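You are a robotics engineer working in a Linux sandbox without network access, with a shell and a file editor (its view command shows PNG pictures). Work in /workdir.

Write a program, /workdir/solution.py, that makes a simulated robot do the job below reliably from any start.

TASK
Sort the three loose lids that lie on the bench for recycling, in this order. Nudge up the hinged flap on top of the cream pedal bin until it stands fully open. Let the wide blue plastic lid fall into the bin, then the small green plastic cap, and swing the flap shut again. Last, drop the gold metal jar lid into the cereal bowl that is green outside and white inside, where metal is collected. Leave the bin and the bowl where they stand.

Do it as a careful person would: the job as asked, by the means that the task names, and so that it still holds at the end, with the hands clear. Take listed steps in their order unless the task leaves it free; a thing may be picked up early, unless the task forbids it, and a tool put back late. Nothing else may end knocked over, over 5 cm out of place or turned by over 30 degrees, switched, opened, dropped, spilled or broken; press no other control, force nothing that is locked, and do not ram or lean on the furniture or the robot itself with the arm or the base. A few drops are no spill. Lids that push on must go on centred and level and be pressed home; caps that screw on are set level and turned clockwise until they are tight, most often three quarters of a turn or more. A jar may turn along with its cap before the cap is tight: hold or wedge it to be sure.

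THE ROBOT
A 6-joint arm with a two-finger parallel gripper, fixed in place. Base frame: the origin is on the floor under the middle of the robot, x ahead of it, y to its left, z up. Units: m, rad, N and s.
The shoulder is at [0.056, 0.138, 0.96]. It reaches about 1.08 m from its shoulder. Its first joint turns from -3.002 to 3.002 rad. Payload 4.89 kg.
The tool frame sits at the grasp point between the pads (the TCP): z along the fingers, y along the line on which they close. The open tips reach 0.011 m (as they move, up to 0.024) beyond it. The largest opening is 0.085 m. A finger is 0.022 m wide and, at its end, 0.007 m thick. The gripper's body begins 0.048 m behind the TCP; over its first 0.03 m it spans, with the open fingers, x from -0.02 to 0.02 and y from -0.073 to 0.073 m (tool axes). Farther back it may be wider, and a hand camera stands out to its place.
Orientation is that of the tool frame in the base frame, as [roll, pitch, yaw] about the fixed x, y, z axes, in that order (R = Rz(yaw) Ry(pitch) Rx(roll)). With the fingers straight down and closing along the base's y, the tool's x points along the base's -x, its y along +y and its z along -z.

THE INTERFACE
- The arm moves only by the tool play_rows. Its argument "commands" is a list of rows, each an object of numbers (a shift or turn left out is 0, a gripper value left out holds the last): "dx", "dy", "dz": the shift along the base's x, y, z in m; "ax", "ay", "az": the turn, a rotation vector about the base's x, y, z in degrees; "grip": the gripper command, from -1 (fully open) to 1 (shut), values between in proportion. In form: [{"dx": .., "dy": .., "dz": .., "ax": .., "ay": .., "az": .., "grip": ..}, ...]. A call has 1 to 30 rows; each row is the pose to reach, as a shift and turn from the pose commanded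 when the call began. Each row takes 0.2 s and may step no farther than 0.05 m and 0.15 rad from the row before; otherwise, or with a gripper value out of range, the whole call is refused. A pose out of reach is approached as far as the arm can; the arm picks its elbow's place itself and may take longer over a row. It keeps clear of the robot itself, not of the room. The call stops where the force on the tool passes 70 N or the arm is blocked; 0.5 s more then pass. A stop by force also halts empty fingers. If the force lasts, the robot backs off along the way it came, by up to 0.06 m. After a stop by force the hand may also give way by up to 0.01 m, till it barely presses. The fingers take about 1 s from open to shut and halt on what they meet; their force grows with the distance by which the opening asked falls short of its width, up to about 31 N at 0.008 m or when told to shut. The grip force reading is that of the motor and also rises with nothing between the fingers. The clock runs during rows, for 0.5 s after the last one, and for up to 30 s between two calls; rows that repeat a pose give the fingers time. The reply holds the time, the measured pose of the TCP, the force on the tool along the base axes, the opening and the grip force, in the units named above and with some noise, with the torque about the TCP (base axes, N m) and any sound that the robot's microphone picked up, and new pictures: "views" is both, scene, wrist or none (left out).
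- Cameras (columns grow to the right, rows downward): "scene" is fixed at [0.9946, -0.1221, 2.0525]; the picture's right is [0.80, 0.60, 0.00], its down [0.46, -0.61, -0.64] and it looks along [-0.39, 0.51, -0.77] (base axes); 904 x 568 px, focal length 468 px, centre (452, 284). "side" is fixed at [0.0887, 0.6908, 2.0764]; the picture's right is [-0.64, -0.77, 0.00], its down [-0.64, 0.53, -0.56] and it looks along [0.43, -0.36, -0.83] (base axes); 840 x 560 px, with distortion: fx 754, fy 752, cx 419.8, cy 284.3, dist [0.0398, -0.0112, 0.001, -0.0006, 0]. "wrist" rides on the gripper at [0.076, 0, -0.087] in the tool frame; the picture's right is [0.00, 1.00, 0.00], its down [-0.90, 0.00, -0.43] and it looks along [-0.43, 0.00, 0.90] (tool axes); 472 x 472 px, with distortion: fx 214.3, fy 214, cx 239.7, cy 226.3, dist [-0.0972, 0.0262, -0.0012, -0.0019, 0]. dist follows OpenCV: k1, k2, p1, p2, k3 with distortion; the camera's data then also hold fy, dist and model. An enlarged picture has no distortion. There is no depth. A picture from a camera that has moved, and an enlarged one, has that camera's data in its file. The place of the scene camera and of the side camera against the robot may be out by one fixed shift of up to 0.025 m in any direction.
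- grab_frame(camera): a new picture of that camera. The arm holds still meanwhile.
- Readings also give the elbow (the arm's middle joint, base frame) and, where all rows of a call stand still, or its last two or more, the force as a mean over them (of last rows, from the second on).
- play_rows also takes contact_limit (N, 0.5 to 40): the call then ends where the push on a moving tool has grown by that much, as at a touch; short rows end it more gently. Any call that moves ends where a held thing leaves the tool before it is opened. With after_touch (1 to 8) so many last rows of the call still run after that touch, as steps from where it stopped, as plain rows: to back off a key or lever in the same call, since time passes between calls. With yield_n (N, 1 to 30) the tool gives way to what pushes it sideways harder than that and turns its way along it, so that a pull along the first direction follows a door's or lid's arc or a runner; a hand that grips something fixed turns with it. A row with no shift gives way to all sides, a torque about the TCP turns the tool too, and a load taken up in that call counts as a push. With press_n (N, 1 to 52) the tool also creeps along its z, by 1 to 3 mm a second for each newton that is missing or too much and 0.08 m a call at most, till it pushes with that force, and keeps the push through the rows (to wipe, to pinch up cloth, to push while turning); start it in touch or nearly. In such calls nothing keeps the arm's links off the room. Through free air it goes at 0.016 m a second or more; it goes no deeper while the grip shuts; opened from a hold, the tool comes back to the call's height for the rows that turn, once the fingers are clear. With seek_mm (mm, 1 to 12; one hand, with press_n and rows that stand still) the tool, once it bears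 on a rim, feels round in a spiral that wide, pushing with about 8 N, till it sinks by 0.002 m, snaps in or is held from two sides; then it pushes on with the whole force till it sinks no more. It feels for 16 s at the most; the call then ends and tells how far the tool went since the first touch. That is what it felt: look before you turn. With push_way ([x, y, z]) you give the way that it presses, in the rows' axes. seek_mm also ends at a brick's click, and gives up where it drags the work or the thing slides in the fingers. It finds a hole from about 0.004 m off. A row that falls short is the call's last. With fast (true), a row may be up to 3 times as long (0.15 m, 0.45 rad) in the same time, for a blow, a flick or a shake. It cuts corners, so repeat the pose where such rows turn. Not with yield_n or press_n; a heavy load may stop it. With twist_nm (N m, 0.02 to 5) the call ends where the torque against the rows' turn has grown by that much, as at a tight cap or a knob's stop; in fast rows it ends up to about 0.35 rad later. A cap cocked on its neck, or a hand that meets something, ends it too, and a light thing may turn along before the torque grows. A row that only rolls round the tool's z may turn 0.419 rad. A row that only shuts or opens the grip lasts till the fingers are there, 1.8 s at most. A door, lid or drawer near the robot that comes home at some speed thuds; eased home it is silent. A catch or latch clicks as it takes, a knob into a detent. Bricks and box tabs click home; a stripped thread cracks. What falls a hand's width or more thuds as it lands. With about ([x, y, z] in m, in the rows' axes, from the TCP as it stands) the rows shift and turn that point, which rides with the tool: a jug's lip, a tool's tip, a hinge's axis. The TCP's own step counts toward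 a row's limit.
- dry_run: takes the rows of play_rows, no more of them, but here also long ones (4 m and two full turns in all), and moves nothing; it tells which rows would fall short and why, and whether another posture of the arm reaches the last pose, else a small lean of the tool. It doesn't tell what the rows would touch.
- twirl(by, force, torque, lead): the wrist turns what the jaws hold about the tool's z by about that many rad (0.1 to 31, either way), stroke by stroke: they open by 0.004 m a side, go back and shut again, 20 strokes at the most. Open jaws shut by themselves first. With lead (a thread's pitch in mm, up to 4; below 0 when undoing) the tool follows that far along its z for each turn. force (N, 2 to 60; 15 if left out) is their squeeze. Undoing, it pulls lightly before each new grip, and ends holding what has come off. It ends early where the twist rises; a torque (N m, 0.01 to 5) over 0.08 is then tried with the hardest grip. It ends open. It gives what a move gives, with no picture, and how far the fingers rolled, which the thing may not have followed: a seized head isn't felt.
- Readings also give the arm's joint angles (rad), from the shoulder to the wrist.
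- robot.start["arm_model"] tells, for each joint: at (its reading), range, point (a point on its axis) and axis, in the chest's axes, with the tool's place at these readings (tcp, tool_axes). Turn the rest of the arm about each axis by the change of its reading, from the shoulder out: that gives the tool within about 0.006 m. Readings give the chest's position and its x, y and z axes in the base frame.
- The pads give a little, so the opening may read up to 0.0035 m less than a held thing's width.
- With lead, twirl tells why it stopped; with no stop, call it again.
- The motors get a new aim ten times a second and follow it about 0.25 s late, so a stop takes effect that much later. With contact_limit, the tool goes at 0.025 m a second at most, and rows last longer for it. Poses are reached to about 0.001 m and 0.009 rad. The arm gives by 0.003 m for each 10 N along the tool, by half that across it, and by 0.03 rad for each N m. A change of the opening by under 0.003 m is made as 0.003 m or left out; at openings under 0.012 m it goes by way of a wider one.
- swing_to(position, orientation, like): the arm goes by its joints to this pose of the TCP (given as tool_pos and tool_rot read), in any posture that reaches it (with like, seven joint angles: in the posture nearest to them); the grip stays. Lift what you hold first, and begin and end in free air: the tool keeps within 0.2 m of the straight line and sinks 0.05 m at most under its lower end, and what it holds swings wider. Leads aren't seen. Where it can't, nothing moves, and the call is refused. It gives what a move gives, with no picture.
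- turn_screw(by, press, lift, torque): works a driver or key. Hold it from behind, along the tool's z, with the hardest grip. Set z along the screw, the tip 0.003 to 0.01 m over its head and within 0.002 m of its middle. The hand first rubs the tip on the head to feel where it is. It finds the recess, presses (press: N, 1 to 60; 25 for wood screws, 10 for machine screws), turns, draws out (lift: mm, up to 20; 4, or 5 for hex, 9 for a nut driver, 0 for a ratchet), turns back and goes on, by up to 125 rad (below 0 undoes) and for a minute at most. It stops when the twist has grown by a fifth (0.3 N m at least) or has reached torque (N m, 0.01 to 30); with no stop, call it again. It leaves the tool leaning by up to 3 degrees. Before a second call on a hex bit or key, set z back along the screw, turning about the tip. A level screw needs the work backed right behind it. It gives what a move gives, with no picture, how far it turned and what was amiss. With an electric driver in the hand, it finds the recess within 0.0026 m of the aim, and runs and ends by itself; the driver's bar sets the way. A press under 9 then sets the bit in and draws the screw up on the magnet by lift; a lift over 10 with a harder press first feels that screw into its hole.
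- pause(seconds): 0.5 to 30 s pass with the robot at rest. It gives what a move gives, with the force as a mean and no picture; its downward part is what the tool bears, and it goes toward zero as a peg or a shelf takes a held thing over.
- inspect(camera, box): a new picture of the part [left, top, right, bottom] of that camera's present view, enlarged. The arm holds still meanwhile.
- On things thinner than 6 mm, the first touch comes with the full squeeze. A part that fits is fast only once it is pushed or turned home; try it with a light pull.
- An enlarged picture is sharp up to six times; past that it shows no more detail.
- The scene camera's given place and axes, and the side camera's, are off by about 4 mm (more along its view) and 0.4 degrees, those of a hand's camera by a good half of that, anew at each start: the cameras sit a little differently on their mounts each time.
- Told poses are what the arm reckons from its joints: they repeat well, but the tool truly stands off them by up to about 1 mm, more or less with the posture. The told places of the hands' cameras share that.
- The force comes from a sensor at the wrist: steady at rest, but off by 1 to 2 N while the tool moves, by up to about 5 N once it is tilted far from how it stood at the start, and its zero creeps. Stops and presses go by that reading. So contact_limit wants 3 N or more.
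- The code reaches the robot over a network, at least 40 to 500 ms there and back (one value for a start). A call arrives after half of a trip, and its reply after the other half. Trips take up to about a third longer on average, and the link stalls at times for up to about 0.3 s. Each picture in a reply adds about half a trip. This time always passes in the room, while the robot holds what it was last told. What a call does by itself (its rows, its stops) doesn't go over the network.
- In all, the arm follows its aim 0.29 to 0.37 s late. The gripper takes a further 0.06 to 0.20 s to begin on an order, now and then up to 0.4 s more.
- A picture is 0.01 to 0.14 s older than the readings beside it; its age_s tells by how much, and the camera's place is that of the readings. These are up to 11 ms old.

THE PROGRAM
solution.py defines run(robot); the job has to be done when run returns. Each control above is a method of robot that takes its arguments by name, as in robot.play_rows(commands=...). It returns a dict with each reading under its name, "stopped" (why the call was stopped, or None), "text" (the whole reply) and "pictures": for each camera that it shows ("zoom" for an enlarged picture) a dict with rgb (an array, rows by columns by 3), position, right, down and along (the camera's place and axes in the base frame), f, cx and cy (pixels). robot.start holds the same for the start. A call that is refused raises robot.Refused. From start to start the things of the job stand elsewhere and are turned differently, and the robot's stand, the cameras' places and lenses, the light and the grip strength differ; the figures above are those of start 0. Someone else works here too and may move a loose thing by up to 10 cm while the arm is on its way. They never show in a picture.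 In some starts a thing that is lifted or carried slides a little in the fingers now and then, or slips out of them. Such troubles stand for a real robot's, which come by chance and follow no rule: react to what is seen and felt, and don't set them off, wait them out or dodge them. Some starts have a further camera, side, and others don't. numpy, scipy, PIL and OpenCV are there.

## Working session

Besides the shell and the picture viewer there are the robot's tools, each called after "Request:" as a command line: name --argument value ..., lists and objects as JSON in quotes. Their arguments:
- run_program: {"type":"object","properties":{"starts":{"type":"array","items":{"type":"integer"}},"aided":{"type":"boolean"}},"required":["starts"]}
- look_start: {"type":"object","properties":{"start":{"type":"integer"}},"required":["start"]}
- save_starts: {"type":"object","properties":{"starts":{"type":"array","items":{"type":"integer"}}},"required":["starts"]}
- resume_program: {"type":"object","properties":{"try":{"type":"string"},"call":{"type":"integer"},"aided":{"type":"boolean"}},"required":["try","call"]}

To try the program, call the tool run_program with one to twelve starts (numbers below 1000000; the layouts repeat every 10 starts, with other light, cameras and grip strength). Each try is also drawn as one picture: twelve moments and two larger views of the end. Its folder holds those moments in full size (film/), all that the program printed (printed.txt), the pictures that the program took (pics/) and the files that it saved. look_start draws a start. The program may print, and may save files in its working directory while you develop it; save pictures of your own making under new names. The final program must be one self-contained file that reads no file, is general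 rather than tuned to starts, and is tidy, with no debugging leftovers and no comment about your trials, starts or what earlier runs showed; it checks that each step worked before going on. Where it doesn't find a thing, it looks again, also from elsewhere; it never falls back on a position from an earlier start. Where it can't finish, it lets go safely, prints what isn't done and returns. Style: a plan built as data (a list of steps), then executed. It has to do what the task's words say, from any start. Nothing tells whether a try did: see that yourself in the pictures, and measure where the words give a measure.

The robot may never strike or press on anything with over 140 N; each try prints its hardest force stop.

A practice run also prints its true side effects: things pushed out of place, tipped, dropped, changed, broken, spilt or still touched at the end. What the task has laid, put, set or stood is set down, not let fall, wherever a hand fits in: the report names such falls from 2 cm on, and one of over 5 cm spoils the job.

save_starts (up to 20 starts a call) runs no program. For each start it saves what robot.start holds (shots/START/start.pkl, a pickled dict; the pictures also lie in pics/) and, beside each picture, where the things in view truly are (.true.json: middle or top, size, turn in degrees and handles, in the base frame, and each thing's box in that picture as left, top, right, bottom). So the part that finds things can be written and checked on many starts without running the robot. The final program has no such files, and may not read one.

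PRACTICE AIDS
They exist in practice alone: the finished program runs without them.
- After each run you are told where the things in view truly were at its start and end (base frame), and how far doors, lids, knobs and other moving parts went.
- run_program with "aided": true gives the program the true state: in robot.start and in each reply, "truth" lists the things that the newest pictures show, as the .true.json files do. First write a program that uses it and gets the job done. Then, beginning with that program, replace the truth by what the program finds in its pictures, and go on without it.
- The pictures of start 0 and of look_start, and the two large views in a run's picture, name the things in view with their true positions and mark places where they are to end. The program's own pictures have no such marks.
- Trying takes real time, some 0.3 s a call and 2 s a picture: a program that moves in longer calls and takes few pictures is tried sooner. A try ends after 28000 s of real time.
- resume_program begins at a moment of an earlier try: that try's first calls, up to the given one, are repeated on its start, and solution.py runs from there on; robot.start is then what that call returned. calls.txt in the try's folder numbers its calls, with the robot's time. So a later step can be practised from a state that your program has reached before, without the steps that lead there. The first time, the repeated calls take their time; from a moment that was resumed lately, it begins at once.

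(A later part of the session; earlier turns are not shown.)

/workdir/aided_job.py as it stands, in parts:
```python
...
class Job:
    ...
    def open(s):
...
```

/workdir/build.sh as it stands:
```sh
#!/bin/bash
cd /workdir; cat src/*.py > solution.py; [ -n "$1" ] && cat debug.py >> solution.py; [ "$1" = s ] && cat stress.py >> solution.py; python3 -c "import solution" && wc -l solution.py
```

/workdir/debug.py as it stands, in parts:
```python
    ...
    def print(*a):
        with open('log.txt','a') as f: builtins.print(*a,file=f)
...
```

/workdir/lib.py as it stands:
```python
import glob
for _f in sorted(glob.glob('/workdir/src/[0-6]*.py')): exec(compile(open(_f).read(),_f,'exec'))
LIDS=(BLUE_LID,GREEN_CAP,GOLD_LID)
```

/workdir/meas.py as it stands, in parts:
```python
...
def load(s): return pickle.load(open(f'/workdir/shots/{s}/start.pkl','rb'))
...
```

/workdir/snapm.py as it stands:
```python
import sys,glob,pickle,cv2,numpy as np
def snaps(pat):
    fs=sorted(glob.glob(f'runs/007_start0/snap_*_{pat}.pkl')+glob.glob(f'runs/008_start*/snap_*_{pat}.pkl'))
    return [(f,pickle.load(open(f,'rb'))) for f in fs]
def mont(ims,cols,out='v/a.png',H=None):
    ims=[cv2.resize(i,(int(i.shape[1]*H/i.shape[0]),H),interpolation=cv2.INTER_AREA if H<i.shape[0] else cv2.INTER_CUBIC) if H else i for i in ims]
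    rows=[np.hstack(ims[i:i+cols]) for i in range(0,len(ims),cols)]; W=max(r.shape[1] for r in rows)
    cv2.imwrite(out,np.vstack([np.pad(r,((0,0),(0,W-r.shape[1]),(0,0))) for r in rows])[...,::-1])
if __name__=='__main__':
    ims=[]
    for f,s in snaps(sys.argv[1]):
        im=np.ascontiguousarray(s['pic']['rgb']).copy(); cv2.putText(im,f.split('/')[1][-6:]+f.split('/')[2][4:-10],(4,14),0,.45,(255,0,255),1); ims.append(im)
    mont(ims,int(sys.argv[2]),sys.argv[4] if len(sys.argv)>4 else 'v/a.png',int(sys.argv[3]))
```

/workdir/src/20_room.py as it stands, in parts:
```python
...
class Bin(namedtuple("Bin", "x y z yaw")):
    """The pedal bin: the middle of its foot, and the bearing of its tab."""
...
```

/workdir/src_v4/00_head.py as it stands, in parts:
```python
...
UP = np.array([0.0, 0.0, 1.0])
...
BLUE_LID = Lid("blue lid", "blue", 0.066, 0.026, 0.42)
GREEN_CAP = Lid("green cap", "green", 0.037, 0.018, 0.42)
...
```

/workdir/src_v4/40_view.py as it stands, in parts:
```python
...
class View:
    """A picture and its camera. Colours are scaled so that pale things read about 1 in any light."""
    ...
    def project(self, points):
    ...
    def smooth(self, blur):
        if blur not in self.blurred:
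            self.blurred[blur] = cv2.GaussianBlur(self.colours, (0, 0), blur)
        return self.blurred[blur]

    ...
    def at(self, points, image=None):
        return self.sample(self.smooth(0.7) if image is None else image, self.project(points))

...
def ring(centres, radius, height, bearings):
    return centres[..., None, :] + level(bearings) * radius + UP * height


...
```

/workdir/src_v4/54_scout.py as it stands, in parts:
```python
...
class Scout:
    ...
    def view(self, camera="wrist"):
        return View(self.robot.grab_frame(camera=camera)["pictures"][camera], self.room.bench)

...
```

Request:
run_program --starts '[100,101,102,103,104,105,106,107,108,109]' --aided true

```text
start 100: the program ran to its end; ended at 346 s after 146 calls; force stops 0; side effects: none; picture: runs/024_start100/film.png
truly, at the start (base frame, m): pedal bin lid middle [0.48, 0.482, 1.263], turned to -0.0 degrees (shut 0.0, open 94.0); lid middle [0.834, 0.127, 0.913], turned -45.0 degrees; pedal bin middle [0.481, 0.481, 1.072], turned -135.0 degrees; lid middle [0.665, 0.24, 0.909], turned -45.0 degrees; lid middle [0.764, 0.198, 0.907], turned -45.0 degrees; cereal bowl middle [0.938, 0.351, 0.934], turned 68.0 degrees
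truly, at the end (base frame, m): pedal bin lid middle [0.585, 0.376, 1.374], turned to 94.0 degrees (shut 0.0, open 94.0); lid middle [0.474, 0.503, 0.937], turned -7.0 degrees; pedal bin middle [0.481, 0.481, 1.072], turned -135.0 degrees; lid middle [0.468, 0.509, 0.959], turned -81.0 degrees; lid middle [0.764, 0.198, 0.907], turned -45.0 degrees; cereal bowl middle [0.938, 0.351, 0.934], turned 68.0 degrees; pedal middle [0.375, 0.587, 0.939], turned to -0.0 degrees (shut 0.0, open 6.0)
truly, parts that move: pedal bin lid turns from 0 (shut) to 94 (open) degrees: -0 at the start, -0 to 94 on the way, 94 at the end; kitchen scale tare button slides from 0 (shut) to 2 (open) mm: -0 at the start, -0 to -0 on the way, -0 at the end; kettle lid turns from 0 (shut) to 82 (open) degrees: -0 at the start, -0 to -0 on the way, -0 at the end; pedal turns from 0 (shut) to 6 (open) degrees: -0 at the start, -0 to -0 on the way, -0 at the end; toaster browning dial turns from 0 (shut) to 250 (open) degrees: 100 at the start, 100 to 100 on the way, 100 at the end; toaster cancel button slides from 0 (shut) to 2 (open) mm: -0 at the start, -0 to -0 on the way, -0 at the end; toaster lever slides from 0 (shut) to 76 (open) mm: -0 at the start, -0 to -0 on the way, -0 at the end; cutlery drawer slides from 0 (shut) to 380 (open) mm: 0.1 at the start, 0.1 to 0.1 on the way, 0.1 at the end
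Trying to let the green cap fall into the bin: the green cap did not come up with the hand.
Trying to let the green cap fall into the bin: the green cap did not come up with the hand.
All steps are done.

start 101: the program ran to its end; ended at 306 s after 177 calls; force stops 0; side effects: coffee jar/cap on the floor; picture: runs/024_start101/film.png
truly, at the start (base frame, m): pedal bin lid middle [0.623, -0.268, 1.263], turned to -0.0 degrees (shut 0.0, open 94.0); lid middle [0.269, -0.622, 0.913], turned -135.0 degrees; pedal bin middle [0.622, -0.269, 1.072], turned 135.0 degrees; lid middle [0.382, -0.453, 0.909], turned -135.0 degrees; lid middle [0.339, -0.552, 0.907], turned -135.0 degrees; cereal bowl middle [0.61, -0.578, 0.934], turned 126.0 degrees; pedal middle [0.728, -0.163, 0.939], turned to -0.0 degrees (shut 0.0, open 6.0)
truly, at the end (base frame, m): pedal bin lid middle [0.518, -0.373, 1.374], turned to 94.0 degrees (shut 0.0, open 94.0); pedal bin middle [0.622, -0.269, 1.072], turned 135.0 degrees; lid middle [0.382, -0.453, 0.909], turned -135.0 degrees; lid middle [0.339, -0.552, 0.907], turned -135.0 degrees; cereal bowl middle [0.61, -0.578, 0.934], turned 126.0 degrees; kitchen scale tare button middle [0.614, -0.82, 0.919], slid to -0.0 (shut 0.0, open 0.002); kettle lid middle [0.845, -0.611, 1.115], turned to -0.0 degrees (shut 0.0, open 82.0); measuring jug middle [0.601, -0.997, 0.972], turned -135.0 degrees; sink stopper middle [0.445, -0.912, 0.917], turned -135.0 degrees; mug middle [0.304, -0.841, 0.947], turned 65.0 degrees; kitchen scale middle [0.714, -0.841, 0.909], turned -135.0 degrees
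truly, parts that move: pedal bin lid turns from 0 (shut) to 94 (open) degrees: -0 at the start, -0 to 94 on the way, 94 at the end; pedal turns from 0 (shut) to 6 (open) degrees: -0 at the start, -0 to -0 on the way, -0 at the end; kettle lid turns from 0 (shut) to 82 (open) degrees: -0 at the start, -0 to -0 on the way, -0 at the end; kitchen scale tare button slides from 0 (shut) to 2 (open) mm: -0 at the start, -0 to -0 on the way, -0 at the end; towel drawer slides from 0 (shut) to 380 (open) mm: 0 at the start, 0 to 0 on the way, 0 at the end; kettle switch turns from 0 (shut) to 14 (open) degrees: 0 at the start, 0 to 0 on the way, 0 at the end; toaster browning dial turns from 0 (shut) to 250 (open) degrees: 100 at the start, 100 to 100 on the way, 100 at the end; toaster cancel button slides from 0 (shut) to 2 (open) mm: -0 at the start, -0 to -0 on the way, -0 at the end
Trying to let the blue lid fall into the bin: the blue lid did not come up with the hand.
Trying to let the blue lid fall into the bin: the blue lid is nowhere to be seen.
Trying to let the blue lid fall into the bin: the blue lid is nowhere to be seen.
Trying to let the blue lid fall into the bin: the blue lid is nowhere to be seen.
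Trying to let the blue lid fall into the bin: the blue lid is nowhere to be seen.
Trying to let the blue lid fall into the bin: the blue lid is nowhere to be seen.
Not done: let the blue lid fall into the bin; peek; let the green cap fall into the bin; peek.

start 102: the program ran to its end; ended at 226 s after 113 calls; force stops 0; side effects: none; picture: runs/024_start102/film.png
truly, at the start (base frame, m): pedal bin lid middle [0.515, 0.517, 1.263], turned to -0.0 degrees (shut 0.0, open 94.0); lid middle [0.87, 0.163, 0.913], turned -45.0 degrees; pedal bin middle [0.516, 0.516, 1.072], turned -135.0 degrees; lid middle [0.7, 0.276, 0.909], turned -45.0 degrees; lid middle [0.799, 0.233, 0.907], turned -45.0 degrees; cereal bowl middle [0.873, 0.416, 0.934], turned 59.0 degrees
truly, at the end (base frame, m): pedal bin lid middle [0.621, 0.412, 1.374], turned to 94.0 degrees (shut 0.0, open 94.0); lid middle [0.499, 0.538, 0.937], turned -9.0 degrees; pedal bin middle [0.516, 0.516, 1.072], turned -135.0 degrees; lid middle [0.504, 0.539, 0.959], turned -19.0 degrees; lid middle [0.799, 0.233, 0.907], turned -45.0 degrees; cereal bowl middle [0.873, 0.416, 0.934], turned 59.0 degrees; pedal middle [0.41, 0.622, 0.939], turned to -0.0 degrees (shut 0.0, open 6.0)
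truly, parts that move: pedal bin lid turns from 0 (shut) to 94 (open) degrees: -0 at the start, -0 to 94 on the way, 94 at the end; kettle lid turns from 0 (shut) to 82 (open) degrees: -0 at the start, -0 to -0 on the way, -0 at the end; kitchen scale tare button slides from 0 (shut) to 2 (open) mm: -0 at the start, -0 to -0 on the way, -0 at the end; pedal turns from 0 (shut) to 6 (open) degrees: -0 at the start, -0 to -0 on the way, -0 at the end; toaster browning dial turns from 0 (shut) to 250 (open) degrees: 100 at the start, 100 to 100 on the way, 100 at the end; toaster cancel button slides from 0 (shut) to 2 (open) mm: -0 at the start, -0 to -0 on the way, -0 at the end; toaster lever slides from 0 (shut) to 76 (open) mm: -0 at the start, -0 to -0 on the way, -0 at the end; cutlery drawer slides from 0 (shut) to 380 (open) mm: 0.1 at the start, 0.1 to 0.1 on the way, 0.1 at the end
All steps are done.

start 103: the program ran to its end; ended at 217 s after 106 calls; force stops 0; side effects: none; picture: runs/024_start103/film.png
truly, at the start (base frame, m): pedal bin lid middle [0.674, 0.132, 1.263], turned to -0.0 degrees (shut 0.0, open 94.0); lid middle [0.73, -0.35, 0.913], turned -90.0 degrees; pedal bin middle [0.674, 0.131, 1.072], turned 176.0 degrees; lid middle [0.69, -0.15, 0.909], turned -90.0 degrees; lid middle [0.73, -0.25, 0.907], turned -90.0 degrees; cereal bowl middle [0.927, -0.249, 0.934], turned 66.0 degrees; pedal middle [0.684, 0.281, 0.939], turned to -0.0 degrees (shut 0.0, open 6.0)
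truly, at the end (base frame, m): pedal bin lid middle [0.664, -0.017, 1.374], turned to 94.0 degrees (shut 0.0, open 94.0); lid middle [0.681, 0.149, 0.937], turned -51.0 degrees; pedal bin middle [0.674, 0.131, 1.072], turned 176.0 degrees; lid middle [0.679, 0.149, 0.959], turned -59.0 degrees; lid middle [0.73, -0.25, 0.907], turned -90.0 degrees; cereal bowl middle [0.927, -0.249, 0.934], turned 66.0 degrees
truly, parts that move: pedal bin lid turns from 0 (shut) to 94 (open) degrees: -0 at the start, -0 to 94 on the way, 94 at the end; pedal turns from 0 (shut) to 6 (open) degrees: -0 at the start, -0 to -0 on the way, -0 at the end; kitchen scale tare button slides from 0 (shut) to 2 (open) mm: -0 at the start, -0 to -0 on the way, -0 at the end; kettle lid turns from 0 (shut) to 82 (open) degrees: -0 at the start, -0 to -0 on the way, -0 at the end; toaster browning dial turns from 0 (shut) to 250 (open) degrees: 100 at the start, 100 to 100 on the way, 100 at the end; toaster cancel button slides from 0 (shut) to 2 (open) mm: -0 at the start, -0 to -0 on the way, -0 at the end
All steps are done.

start 104: the program ran to its end; ended at 211 s after 107 calls; force stops 0; side effects: none; picture: runs/024_start104/film.png
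truly, at the start (base frame, m): pedal bin lid middle [0.515, 0.446, 1.263], turned to -0.0 degrees (shut 0.0, open 94.0); lid middle [0.87, 0.092, 0.913], turned -45.0 degrees; pedal bin middle [0.516, 0.445, 1.072], turned -135.0 degrees; lid middle [0.7, 0.205, 0.909], turned -45.0 degrees; lid middle [0.799, 0.163, 0.907], turned -45.0 degrees; cereal bowl middle [0.81, 0.347, 0.934], turned -143.0 degrees
truly, at the end (base frame, m): pedal bin lid middle [0.621, 0.341, 1.374], turned to 94.0 degrees (shut 0.0, open 94.0); lid middle [0.513, 0.46, 0.937], turned -9.0 degrees; pedal bin middle [0.516, 0.445, 1.072], turned -135.0 degrees; lid middle [0.512, 0.459, 0.959], turned -19.0 degrees; lid middle [0.799, 0.163, 0.907], turned -45.0 degrees; cereal bowl middle [0.81, 0.347, 0.934], turned -143.0 degrees; pedal middle [0.41, 0.552, 0.939], turned to -0.0 degrees (shut 0.0, open 6.0)
truly, parts that move: pedal bin lid turns from 0 (shut) to 94 (open) degrees: -0 at the start, -0 to 94 on the way, 94 at the end; kettle lid turns from 0 (shut) to 82 (open) degrees: -0 at the start, -0 to -0 on the way, -0 at the end; kitchen scale tare button slides from 0 (shut) to 2 (open) mm: -0 at the start, -0 to -0 on the way, -0 at the end; pedal turns from 0 (shut) to 6 (open) degrees: -0 at the start, -0 to -0 on the way, -0 at the end; towel drawer slides from 0 (shut) to 380 (open) mm: 0 at the start, 0 to 0 on the way, 0 at the end; toaster browning dial turns from 0 (shut) to 250 (open) degrees: 100 at the start, 100 to 100 on the way, 100 at the end; toaster cancel button slides from 0 (shut) to 2 (open) mm: -0 at the start, -0 to -0 on the way, -0 at the end; toaster lever slides from 0 (shut) to 76 (open) mm: -0 at the start, -0 to -0 on the way, -0 at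 the end
All steps are done.

start 105: the program ran to its end; ended at 204 s after 104 calls; force stops 0; side effects: none; picture: runs/024_start105/film.png
truly, at the start (base frame, m): pedal bin lid middle [0.404, 0.533, 1.263], turned to -0.0 degrees (shut 0.0, open 94.0); lid middle [0.87, 0.163, 0.913], turned -45.0 degrees; pedal bin middle [0.405, 0.532, 1.072], turned -138.0 degrees; lid middle [0.7, 0.276, 0.909], turned -45.0 degrees; lid middle [0.799, 0.233, 0.907], turned -45.0 degrees; cereal bowl middle [0.81, 0.447, 0.934], turned 88.0 degrees
truly, at the end (base frame, m): pedal bin lid middle [0.504, 0.422, 1.374], turned to 94.0 degrees (shut 0.0, open 94.0); lid middle [0.393, 0.548, 0.937], turned 0.0 degrees; pedal bin middle [0.405, 0.532, 1.072], turned -138.0 degrees; lid middle [0.393, 0.55, 0.959], turned -12.0 degrees; lid middle [0.799, 0.233, 0.907], turned -45.0 degrees; cereal bowl middle [0.81, 0.447, 0.934], turned 88.0 degrees
truly, parts that move: pedal bin lid turns from 0 (shut) to 94 (open) degrees: -0 at the start, -0 to 94 on the way, 94 at the end; kettle lid turns from 0 (shut) to 82 (open) degrees: -0 at the start, -0 to -0 on the way, -0 at the end; kitchen scale tare button slides from 0 (shut) to 2 (open) mm: -0 at the start, -0 to -0 on the way, -0 at the end; pedal turns from 0 (shut) to 6 (open) degrees: -0 at the start, -0 to -0 on the way, -0 at the end; toaster browning dial turns from 0 (shut) to 250 (open) degrees: 100 at the start, 100 to 100 on the way, 100 at the end; toaster cancel button slides from 0 (shut) to 2 (open) mm: -0 at the start, -0 to -0 on the way, -0 at the end
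All steps are done.

start 106: the program ran to its end; ended at 220 s after 101 calls; force stops 0; side effects: none; picture: runs/024_start106/film.png
truly, at the start (base frame, m): pedal bin lid middle [0.672, 0.05, 1.263], turned to -0.0 degrees (shut 0.0, open 94.0); lid middle [0.73, -0.5, 0.913], turned -90.0 degrees; pedal bin middle [0.672, 0.051, 1.072], turned -10.0 degrees; lid middle [0.69, -0.3, 0.909], turned -90.0 degrees; lid middle [0.73, -0.4, 0.907], turned -90.0 degrees; cereal bowl middle [0.938, -0.405, 0.934], turned -43.0 degrees; pedal middle [0.646, -0.097, 0.939], turned to -0.0 degrees (shut 0.0, open 6.0)
truly, at the end (base frame, m): pedal bin lid middle [0.698, 0.197, 1.374], turned to 94.0 degrees (shut 0.0, open 94.0); lid middle [0.678, 0.028, 0.937], turned -58.0 degrees; pedal bin middle [0.672, 0.051, 1.072], turned -10.0 degrees; lid middle [0.681, 0.027, 0.959], turned -63.0 degrees; lid middle [0.73, -0.4, 0.907], turned -90.0 degrees; cereal bowl middle [0.938, -0.405, 0.934], turned -43.0 degrees
truly, parts that move: pedal bin lid turns from 0 (shut) to 94 (open) degrees: -0 at the start, -0 to 94 on the way, 94 at the end; pedal turns from 0 (shut) to 6 (open) degrees: -0 at the start, -0 to -0 on the way, -0 at the end; kitchen scale tare button slides from 0 (shut) to 2 (open) mm: -0 at the start, -0 to -0 on the way, -0 at the end; kettle lid turns from 0 (shut) to 82 (open) degrees: -0 at the start, -0 to -0 on the way, -0 at the end; cutlery drawer slides from 0 (shut) to 380 (open) mm: 0.1 at the start, 0.1 to 0.1 on the way, 0.1 at the end; towel drawer slides from 0 (shut) to 380 (open) mm: 0 at the start, 0 to 0 on the way, 0 at the end
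All steps are done.

start 107: the program ran to its end; ended at 207 s after 109 calls; force stops 0; side effects: none; picture: runs/024_start107/film.png
truly, at the start (base frame, m): pedal bin lid middle [0.48, 0.482, 1.263], turned to -0.0 degrees (shut 0.0, open 94.0); lid middle [0.834, 0.127, 0.913], turned -45.0 degrees; pedal bin middle [0.481, 0.481, 1.072], turned -135.0 degrees; lid middle [0.665, 0.24, 0.909], turned -45.0 degrees; lid middle [0.764, 0.198, 0.907], turned -45.0 degrees; cereal bowl middle [0.905, 0.362, 0.934], turned -122.0 degrees
truly, at the end (base frame, m): pedal bin lid middle [0.585, 0.376, 1.374], turned to 94.0 degrees (shut 0.0, open 94.0); lid middle [0.47, 0.5, 0.937], turned -5.0 degrees; pedal bin middle [0.481, 0.481, 1.072], turned -135.0 degrees; lid middle [0.471, 0.501, 0.959], turned -18.0 degrees; lid middle [0.764, 0.198, 0.907], turned -45.0 degrees; cereal bowl middle [0.905, 0.362, 0.934], turned -122.0 degrees; pedal middle [0.375, 0.587, 0.939], turned to -0.0 degrees (shut 0.0, open 6.0)
truly, parts that move: pedal bin lid turns from 0 (shut) to 94 (open) degrees: -0 at the start, -0 to 94 on the way, 94 at the end; kitchen scale tare button slides from 0 (shut) to 2 (open) mm: -0 at the start, -0 to -0 on the way, -0 at the end; kettle lid turns from 0 (shut) to 82 (open) degrees: -0 at the start, -0 to -0 on the way, -0 at the end; pedal turns from 0 (shut) to 6 (open) degrees: -0 at the start, -0 to -0 on the way, -0 at the end; toaster browning dial turns from 0 (shut) to 250 (open) degrees: 100 at the start, 100 to 100 on the way, 100 at the end; toaster cancel button slides from 0 (shut) to 2 (open) mm: -0 at the start, -0 to -0 on the way, -0 at the end; toaster lever slides from 0 (shut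) to 76 (open) mm: -0 at the start, -0 to -0 on the way, -0 at the end; towel drawer slides from 0 (shut) to 380 (open) mm: 0 at the start, 0 to 0 on the way, 0 at the end
All steps are done.

start 108: the program ran to its end; ended at 187 s after 103 calls; force stops 0; side effects: none; picture: runs/024_start108/film.png
truly, at the start (base frame, m): pedal bin lid middle [0.438, 0.499, 1.263], turned to -0.0 degrees (shut 0.0, open 94.0); lid middle [0.87, 0.163, 0.913], turned -45.0 degrees; pedal bin middle [0.438, 0.5, 1.072], turned 47.0 degrees; lid middle [0.7, 0.276, 0.909], turned -45.0 degrees; lid middle [0.799, 0.233, 0.907], turned -45.0 degrees; cereal bowl middle [0.908, 0.447, 0.934], turned 86.0 degrees; pedal middle [0.547, 0.398, 0.939], turned to -0.0 degrees (shut 0.0, open 6.0)
truly, at the end (base frame, m): pedal bin lid middle [0.329, 0.601, 1.374], turned to 94.0 degrees (shut 0.0, open 94.0); lid middle [0.458, 0.492, 0.937], turned -8.0 degrees; pedal bin middle [0.438, 0.5, 1.072], turned 47.0 degrees; lid middle [0.466, 0.492, 0.959], turned -19.0 degrees; lid middle [0.799, 0.233, 0.907], turned -45.0 degrees; cereal bowl middle [0.908, 0.447, 0.934], turned 86.0 degrees; pedal middle [0.547, 0.398, 0.939], turned to -0.0 degrees (shut 0.0, open 6.0)
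truly, parts that move: pedal bin lid turns from 0 (shut) to 94 (open) degrees: -0 at the start, -0 to 94 on the way, 94 at the end; pedal turns from 0 (shut) to 6 (open) degrees: -0 at the start, -0 to -0 on the way, -0 at the end; kettle lid turns from 0 (shut) to 82 (open) degrees: -0 at the start, -0 to -0 on the way, -0 at the end; kitchen scale tare button slides from 0 (shut) to 2 (open) mm: -0 at the start, -0 to -0 on the way, -0 at the end; towel drawer slides from 0 (shut) to 380 (open) mm: 0 at the start, 0 to 0 on the way, 0 at the end
All steps are done.

start 109: the program ran to its end; ended at 216 s after 107 calls; force stops 0; side effects: none; picture: runs/024_start109/film.png
truly, at the start (base frame, m): pedal bin lid middle [0.445, 0.517, 1.263], turned to -0.0 degrees (shut 0.0, open 94.0); lid middle [0.799, 0.163, 0.913], turned -45.0 degrees; pedal bin middle [0.445, 0.516, 1.072], turned -135.0 degrees; lid middle [0.629, 0.276, 0.909], turned -45.0 degrees; lid middle [0.728, 0.233, 0.907], turned -45.0 degrees; cereal bowl middle [0.849, 0.438, 0.934], turned 42.0 degrees
truly, at the end (base frame, m): pedal bin lid middle [0.55, 0.412, 1.374], turned to 94.0 degrees (shut 0.0, open 94.0); lid middle [0.435, 0.539, 0.937], turned 1.0 degrees; pedal bin middle [0.445, 0.516, 1.072], turned -135.0 degrees; lid middle [0.44, 0.537, 0.959], turned -17.0 degrees; lid middle [0.728, 0.233, 0.907], turned -45.0 degrees; cereal bowl middle [0.849, 0.438, 0.934], turned 42.0 degrees; pedal middle [0.339, 0.622, 0.939], turned to -0.0 degrees (shut 0.0, open 6.0)
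truly, parts that move: pedal bin lid turns from 0 (shut) to 94 (open) degrees: -0 at the start, -0 to 94 on the way, 94 at the end; kettle lid turns from 0 (shut) to 82 (open) degrees: -0 at the start, -0 to -0 on the way, -0 at the end; kitchen scale tare button slides from 0 (shut) to 2 (open) mm: -0 at the start, -0 to -0 on the way, -0 at the end; pedal turns from 0 (shut) to 6 (open) degrees: -0 at the start, -0 to -0 on the way, -0 at the end; toaster browning dial turns from 0 (shut) to 250 (open) degrees: 100 at the start, 100 to 100 on the way, 100 at the end; toaster cancel button slides from 0 (shut) to 2 (open) mm: -0 at the start, -0 to -0 on the way, -0 at the end; toaster lever slides from 0 (shut) to 76 (open) mm: -0 at the start, -0 to -0 on the way, -0 at the end; cutlery drawer slides from 0 (shut) to 380 (open) mm: 0.1 at the start, 0.1 to 0.1 on the way, 0.1 at the end
All steps are done.
```

```bash
cd /workdir && sed -n '/spot_open_tab/,$p' runs/024_start101/log.txt | cut -c1-190 | head -32; echo; sed -n '/spot_open_tab/,$p' runs/024_start100/log.txt | cut -c1-190 | tail -n +14
```

```text
      spot_open_tab 94.2 0.31
      spot_lid [0.277, -0.617, 0.909] 0.60 [0.326, -0.803, 0.929] 0.19E-69 eye[-0.07, -0.93, 1.81]
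      spot_lid [0.655, -0.668, 0.909] 0.17 eye[0.59, -0.24, 1.44]
      spot_lid [0.283, -0.611, 0.909] 0.58 eye[-0.5, -1.35, 2.26]
      spot_lid [0.271, -0.62, 0.909] 0.53 [0.299, -0.832, 0.929] 0.34E106 eye[0.28, -0.62, 1.26]
      choose_grasp [0.271, -0.62, 0.909] w0.066 cl204 tilt36
      spot_lid [0.272, -0.624, 0.909] 0.58 eye[0.27, -0.62, 1.1]
 119.3 [0.2689, -0.6189, 0.9152] F [-1.8, 0.3, -0.5] w 0.0852 stopped in row 11: the force on the tool changed by as much  []
 121.8 grip [0.269, -0.619, 0.924] 0.0656
 125.3 [0.2692, -0.6189, 1.1409] F [-1.9, 0.7, -1.7] w 0.0524 stopped in row 15: the held thing left the tool; the command ['heard: thud']
 126.2 [0.2694, -0.619, 1.143] F [-2.0, 0.2, -1.8] w 0.0524  ['heard: thud']
Trying to let the blue lid fall into the bin: the blue lid did not come up with the hand.
      spot_lid [0.301, -0.832, 0.929] 0.34E-70 eye[0.27, -0.62, 1.26]
      spot_lid [0.328, -0.804, 0.929] 0.18E-71 eye[-0.07, -0.93, 1.81]
      spot_lid [0.3, -0.832, 0.929] 0.34E107 eye[0.27, -0.62, 1.26]
      spot_lid  eye[-0.5, -1.35, 2.26]
      spot_lid [0.303, -0.826, 0.929] 0.34E-66 eye[0.27, -0.62, 1.36]
      spot_lid [0.306, -0.819, 0.929] 0.18E-74 eye[0.34, -0.73, 1.35]
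      spot_lid  eye[0.1, -0.72, 1.35]
      spot_lid [0.298, -0.853, 0.909] 0.42 [0.417, -1.011, 0.929] 0.19E-30 eye[0.54, -0.61, 1.36]
      spot_lid [0.31, -0.814, 0.929] 0.16E-76 eye[0.29, -0.78, 1.25]
      spot_lid [0.328, -0.809, 0.929] 0.23E-100 [0.289, -0.858, 0.909] 0.23 eye[0.17, -0.81, 1.32]
      spot_lid [0.314, -0.839, 0.929] 0.33E44 eye[0.53, -0.63, 1.32]
Trying to let the blue lid fall into the bin: the blue lid is nowhere to be seen.
      spot_lid [0.301, -0.832, 0.929] 0.34E100 eye[0.27, -0.62, 1.26]
      spot_lid [0.325, -0.804, 0.929] 0.19E-67 eye[-0.07, -0.93, 1.81]
      spot_lid [0.3, -0.832, 0.929] 0.34E101 eye[0.27, -0.62, 1.26]
      spot_lid  eye[-0.5, -1.35, 2.26]
      spot_lid [0.303, -0.827, 0.929] 0.34E-62 eye[0.27, -0.62, 1.36]
      spot_lid [0.326, -0.829, 0.929] 0.17E27 eye[0.34, -0.73, 1.35]
      spot_lid  eye[0.1, -0.72, 1.35]
      spot_lid [0.298, -0.853, 0.909] 0.41 [0.413, -1.016, 0.929] 0.16E146 eye[0.54, -0.61, 1.36]

      spot_lid  eye[-0.04, 0.67, 1.98]
      spot_lid [0.665, 0.243, 0.912] 0.59 eye[0.66, 0.25, 1.26]
      choose_grasp [0.665, 0.243, 0.912] w0.037 cl264 tilt54
      spot_lid [0.661, 0.241, 0.912] 0.62 eye[0.58, 0.25, 1.08]
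 224.4 [0.6623, 0.2406, 0.9213] F [-2.4, -1.5, 2.7] w 0.0572 stopped in row 15: the force on the tool changed by as much  []
 227.8 grip [0.656, 0.241, 0.924] 0.0363
 231.9 [0.608, 0.2464, 1.1198] F [-2.6, -2.0, 1.5] w 0.0231 stopped in row 16: the held thing left the tool; the command []
Trying to let the green cap fall into the bin: the green cap did not come up with the hand.
      spot_lid [0.673, 0.23, 0.912] 0.66 eye[0.67, 0.24, 1.26]
      choose_grasp [0.673, 0.23, 0.912] w0.037 cl96 tilt-18
      spot_lid [0.674, 0.23, 0.912] 0.65 eye[0.57, 0.22, 1.05]
 268.4 [0.6697, 0.2292, 0.9227] F [-1.0, -0.8, 1.3] w 0.0572 stopped in row 11: the force on the tool changed by as much  []
 271.7 grip [0.67, 0.229, 0.929] 0.0363
 275.7 [0.6686, 0.2287, 1.149] F [-1.1, -0.7, 0.1] w 0.0231 stopped in row 15: the held thing left the tool; the command ['heard: thud']
Trying to let the green cap fall into the bin: the green cap did not come up with the hand.
      spot_lid [0.673, 0.237, 0.912] 0.68 eye[0.67, 0.23, 1.26]
      choose_grasp [0.673, 0.237, 0.912] w0.037 cl312 tilt54
      spot_lid [0.671, 0.233, 0.912] 0.66 eye[0.64, 0.21, 1.1]
 311.2 [0.6618, 0.2241, 0.9209] F [-2.6, 2.7, 2.5] w 0.0572 stopped in row 11: the force on the tool changed by as much  []
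 314.5 grip [0.662, 0.224, 0.926] 0.0356
      mouth 0.92
 329.7 [0.4659, 0.4981, 1.3091] F [-1.4, 3.9, 0.8] w 0.0851  ['heard: thud']
All steps are done.
```

View /workdir/runs/024_start101/film.png

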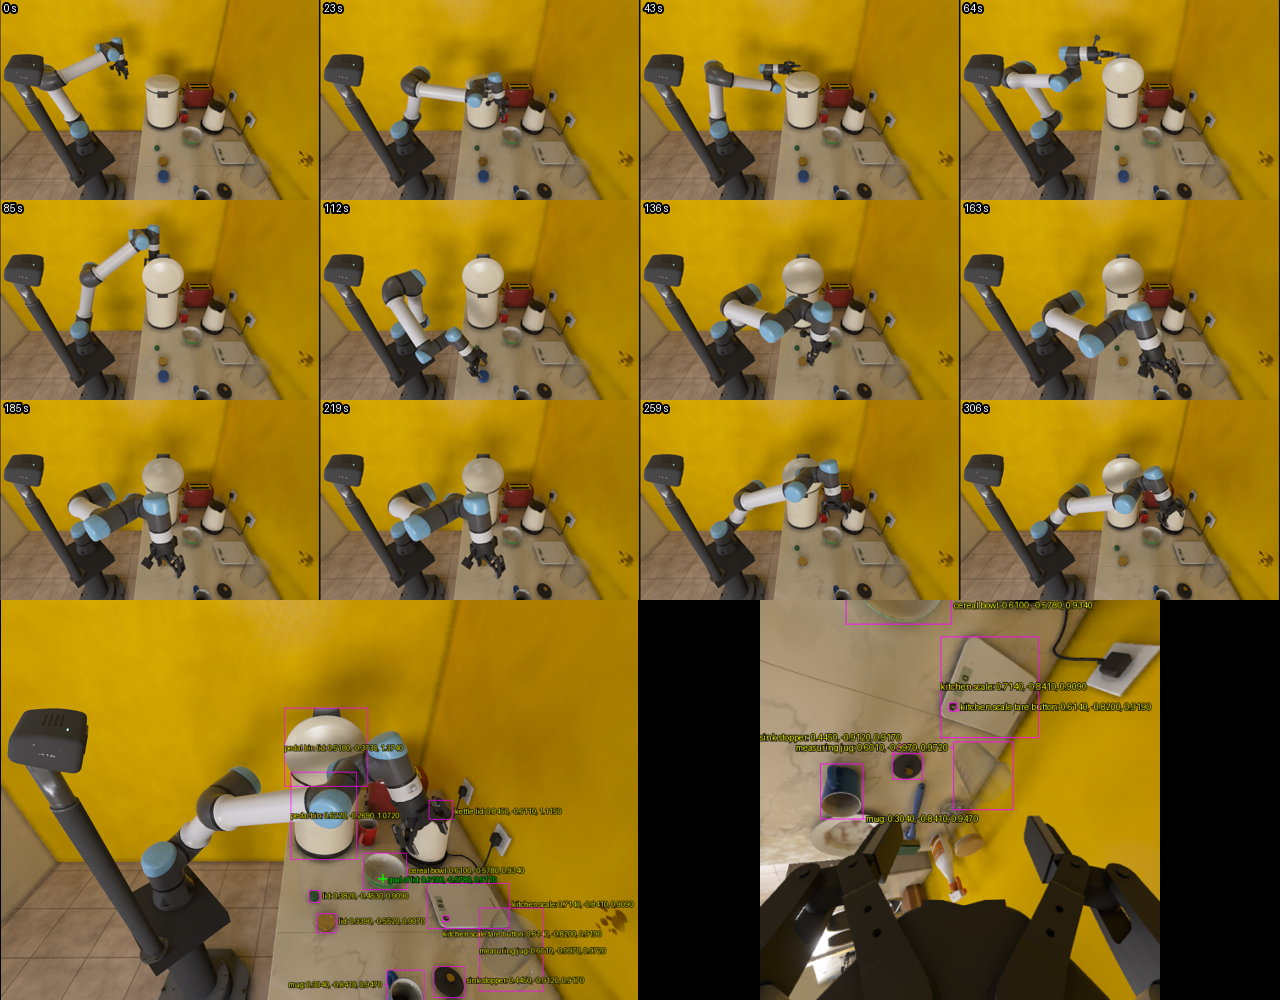

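```bash
cd /workdir && ./build.sh && grep -c nopose runs/024*/log.txt | tr '\n' ' '; cat > inb2.py <<'EOF'
from lib import *
import glob,pickle
from snapm import mont
def peeks(pat='024'):
    for f in sorted(glob.glob(f'runs/{pat}_*/peek*.pkl')):
        b,p=pickle.load(open(f,'rb')); yield f,int(f[-7]),Bin(*b),p
if __name__=='__main__':
    ims=[]
    for f,n,b,p in peeks():
        if f[-5]!='0' or f[16] not in '02468' : continue
        v=View(p,b.z); m=v.project(b.foot+UP*.035).astype(int); r=70
        im=p['rgb'][max(m[1]-r,0):m[1]+r,m[0]-r:m[0]+r]; im=cv2.resize((255*(im/255.)**.5).astype(np.uint8),(240,240)); cv2.putText(im,f[14:-4],(3,14),0,.5,(255,0,255)); ims.append(im)
    mont(ims,6)
EOF
python inb2.py
```

```text
1223 solution.py
runs/024_start100/log.txt:0 runs/024_start101/log.txt:0 runs/024_start102/log.txt:0 runs/024_start103/log.txt:0 runs/024_start104/log.txt:0 runs/024_start105/log.txt:0 runs/024_start106/log.txt:0 runs/024_start107/log.txt:0 runs/024_start108/log.txt:0 runs/024_start109/log.txt:0 
```

View /workdir/v/a.png

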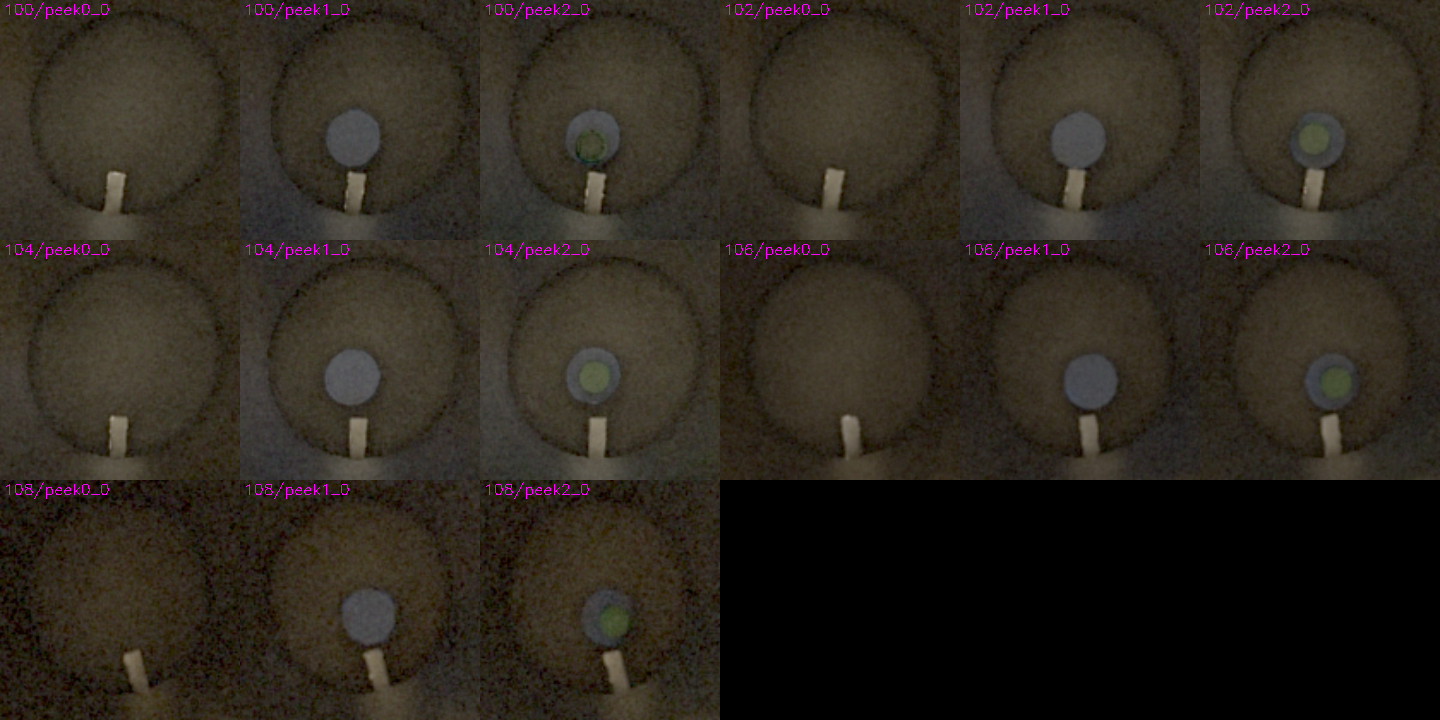

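```bash
cd /workdir && cat > inb3.py <<'EOF'
from inb2 import *
def tint(view,bin_,lid):
    x,y=np.meshgrid(*[np.arange(-.1,.1,.005)]*2)
    floor=bin_.foot+np.stack([x,y,0*x+.04],-1)[np.hypot(x,y)<.11-lid.diameter/2]
    disc=np.concatenate([ring(floor,r*lid.diameter,0,np.arange(n)*2*np.pi/n) for r,n in((.12,6),(.27,12),(.42,18))],1)
    c=np.log(view.at(disc).mean(1)); r,g,b=(c-np.median(c,0)).T
    return (b-r).max() if lid is BLUE_LID else np.minimum(g-r+.25*(g-b),g-r+.1).max()
R={}
for f,n,b,p in peeks():
    v=View(p,b.z)
    for lid in (BLUE_LID,GREEN_CAP): R.setdefault((lid.colour,n),[]).append(tint(v,b,lid))
for k in sorted(R): print(k,np.round(R[k],2).tolist())
EOF
python inb3.py
```

```text
('blue', 0) [0.029999999329447746, 0.07999999821186066, 0.09000000357627869, 0.10999999940395355, 0.05000000074505806, 0.09000000357627869, 0.019999999552965164, 0.03999999910593033, 0.029999999329447746, 0.05999999865889549, 0.07000000029802322, 0.10000000149011612, 0.05999999865889549, 0.07000000029802322, 0.07000000029802322, 0.10000000149011612, 0.07999999821186066, 0.09000000357627869, 0.05000000074505806, 0.05000000074505806]
('blue', 1) [0.4000000059604645, 0.4099999964237213, 0.4000000059604645, 0.3700000047683716, 0.4399999976158142, 0.4300000071525574, 0.41999998688697815, 0.4300000071525574, 0.4300000071525574, 0.4300000071525574, 0.5, 0.5, 0.3799999952316284, 0.4000000059604645, 0.5099999904632568, 0.5299999713897705, 0.4000000059604645, 0.38999998569488525]
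('blue', 2) [0.2800000011920929, 0.2800000011920929, 0.25, 0.25999999046325684, 0.27000001072883606, 0.25, 0.25999999046325684, 0.28999999165534973, 0.23999999463558197, 0.20999999344348907, 0.3100000023841858, 0.3100000023841858, 0.20000000298023224, 0.1899999976158142, 0.3400000035762787, 0.3700000047683716, 0.25999999046325684, 0.23999999463558197]
('green', 0) [0.029999999329447746, 0.029999999329447746, 0.029999999329447746, 0.03999999910593033, 0.029999999329447746, 0.029999999329447746, 0.009999999776482582, 0.019999999552965164, 0.029999999329447746, 0.019999999552965164, 0.029999999329447746, 0.029999999329447746, 0.029999999329447746, 0.019999999552965164, 0.029999999329447746, 0.03999999910593033, 0.05000000074505806, 0.029999999329447746, 0.009999999776482582, 0.009999999776482582]
('green', 1) [0.07000000029802322, 0.05999999865889549, 0.05999999865889549, 0.05000000074505806, 0.07000000029802322, 0.05000000074505806, 0.05000000074505806, 0.07000000029802322, 0.07000000029802322, 0.09000000357627869, 0.10000000149011612, 0.09000000357627869, 0.07000000029802322, 0.07000000029802322, 0.10999999940395355, 0.11999999731779099, 0.05999999865889549, 0.05999999865889549]
('green', 2) [0.23000000417232513, 0.23000000417232513, 0.25, 0.25, 0.3199999928474426, 0.3199999928474426, 0.25999999046325684, 0.2800000011920929, 0.27000001072883606, 0.25999999046325684, 0.36000001430511475, 0.3100000023841858, 0.25999999046325684, 0.28999999165534973, 0.4399999976158142, 0.3400000035762787, 0.27000001072883606, 0.25]
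```

```bash
cd /workdir && cat > inb3.py <<'EOF'
from inb2 import *
import sys
def tint(view,bin_,lid,blur,rad):
    floor = np.vstack([ring(bin_.foot, radius, 0.04, np.radians(np.arange(0, 360, 5))) for radius in np.arange(0, rad, 0.006)])
    colours = np.log(view.at(floor, view.smooth(blur)))
    return ((colours - np.median(colours, 0)) @ {"blue": [-0.5, 0, 0.5], "green": [-0.6, 1, -0.4]}[lid.colour]).max()
V=[(n,b,View(p,b.z)) for f,n,b,p in peeks()]
for blur,rad in itertools.product((2.,3.,4.),(.085,.095)):
    R={}
    for n,b,v in V:
        for lid in (BLUE_LID,GREEN_CAP): R.setdefault((lid.colour,n),[]).append(tint(v,b,lid,blur,rad))
    print(blur,rad,' '.join('%s%d %.2f-%.2f'%(*k,min(R[k]),max(R[k])) for k in sorted(R)))
EOF
python inb3.py
```

```text
2.0 0.085 blue0 0.03-0.09 blue1 0.21-0.31 blue2 0.16-0.28 green0 0.02-0.05 green1 0.02-0.06 green2 0.18-0.39
2.0 0.095 blue0 0.03-0.09 blue1 0.21-0.31 blue2 0.17-0.28 green0 0.02-0.05 green1 0.01-0.06 green2 0.18-0.39
3.0 0.085 blue0 0.02-0.08 blue1 0.20-0.29 blue2 0.14-0.26 green0 0.01-0.04 green1 0.01-0.03 green2 0.16-0.33
3.0 0.095 blue0 0.02-0.09 blue1 0.20-0.30 blue2 0.14-0.27 green0 0.01-0.04 green1 0.01-0.04 green2 0.16-0.33
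4.0 0.085 blue0 0.01-0.07 blue1 0.18-0.28 blue2 0.12-0.24 green0 0.01-0.02 green1 0.00-0.03 green2 0.13-0.31
4.0 0.095 blue0 0.02-0.09 blue1 0.19-0.28 blue2 0.12-0.25 green0 0.01-0.03 green1 0.01-0.03 green2 0.13-0.31
```

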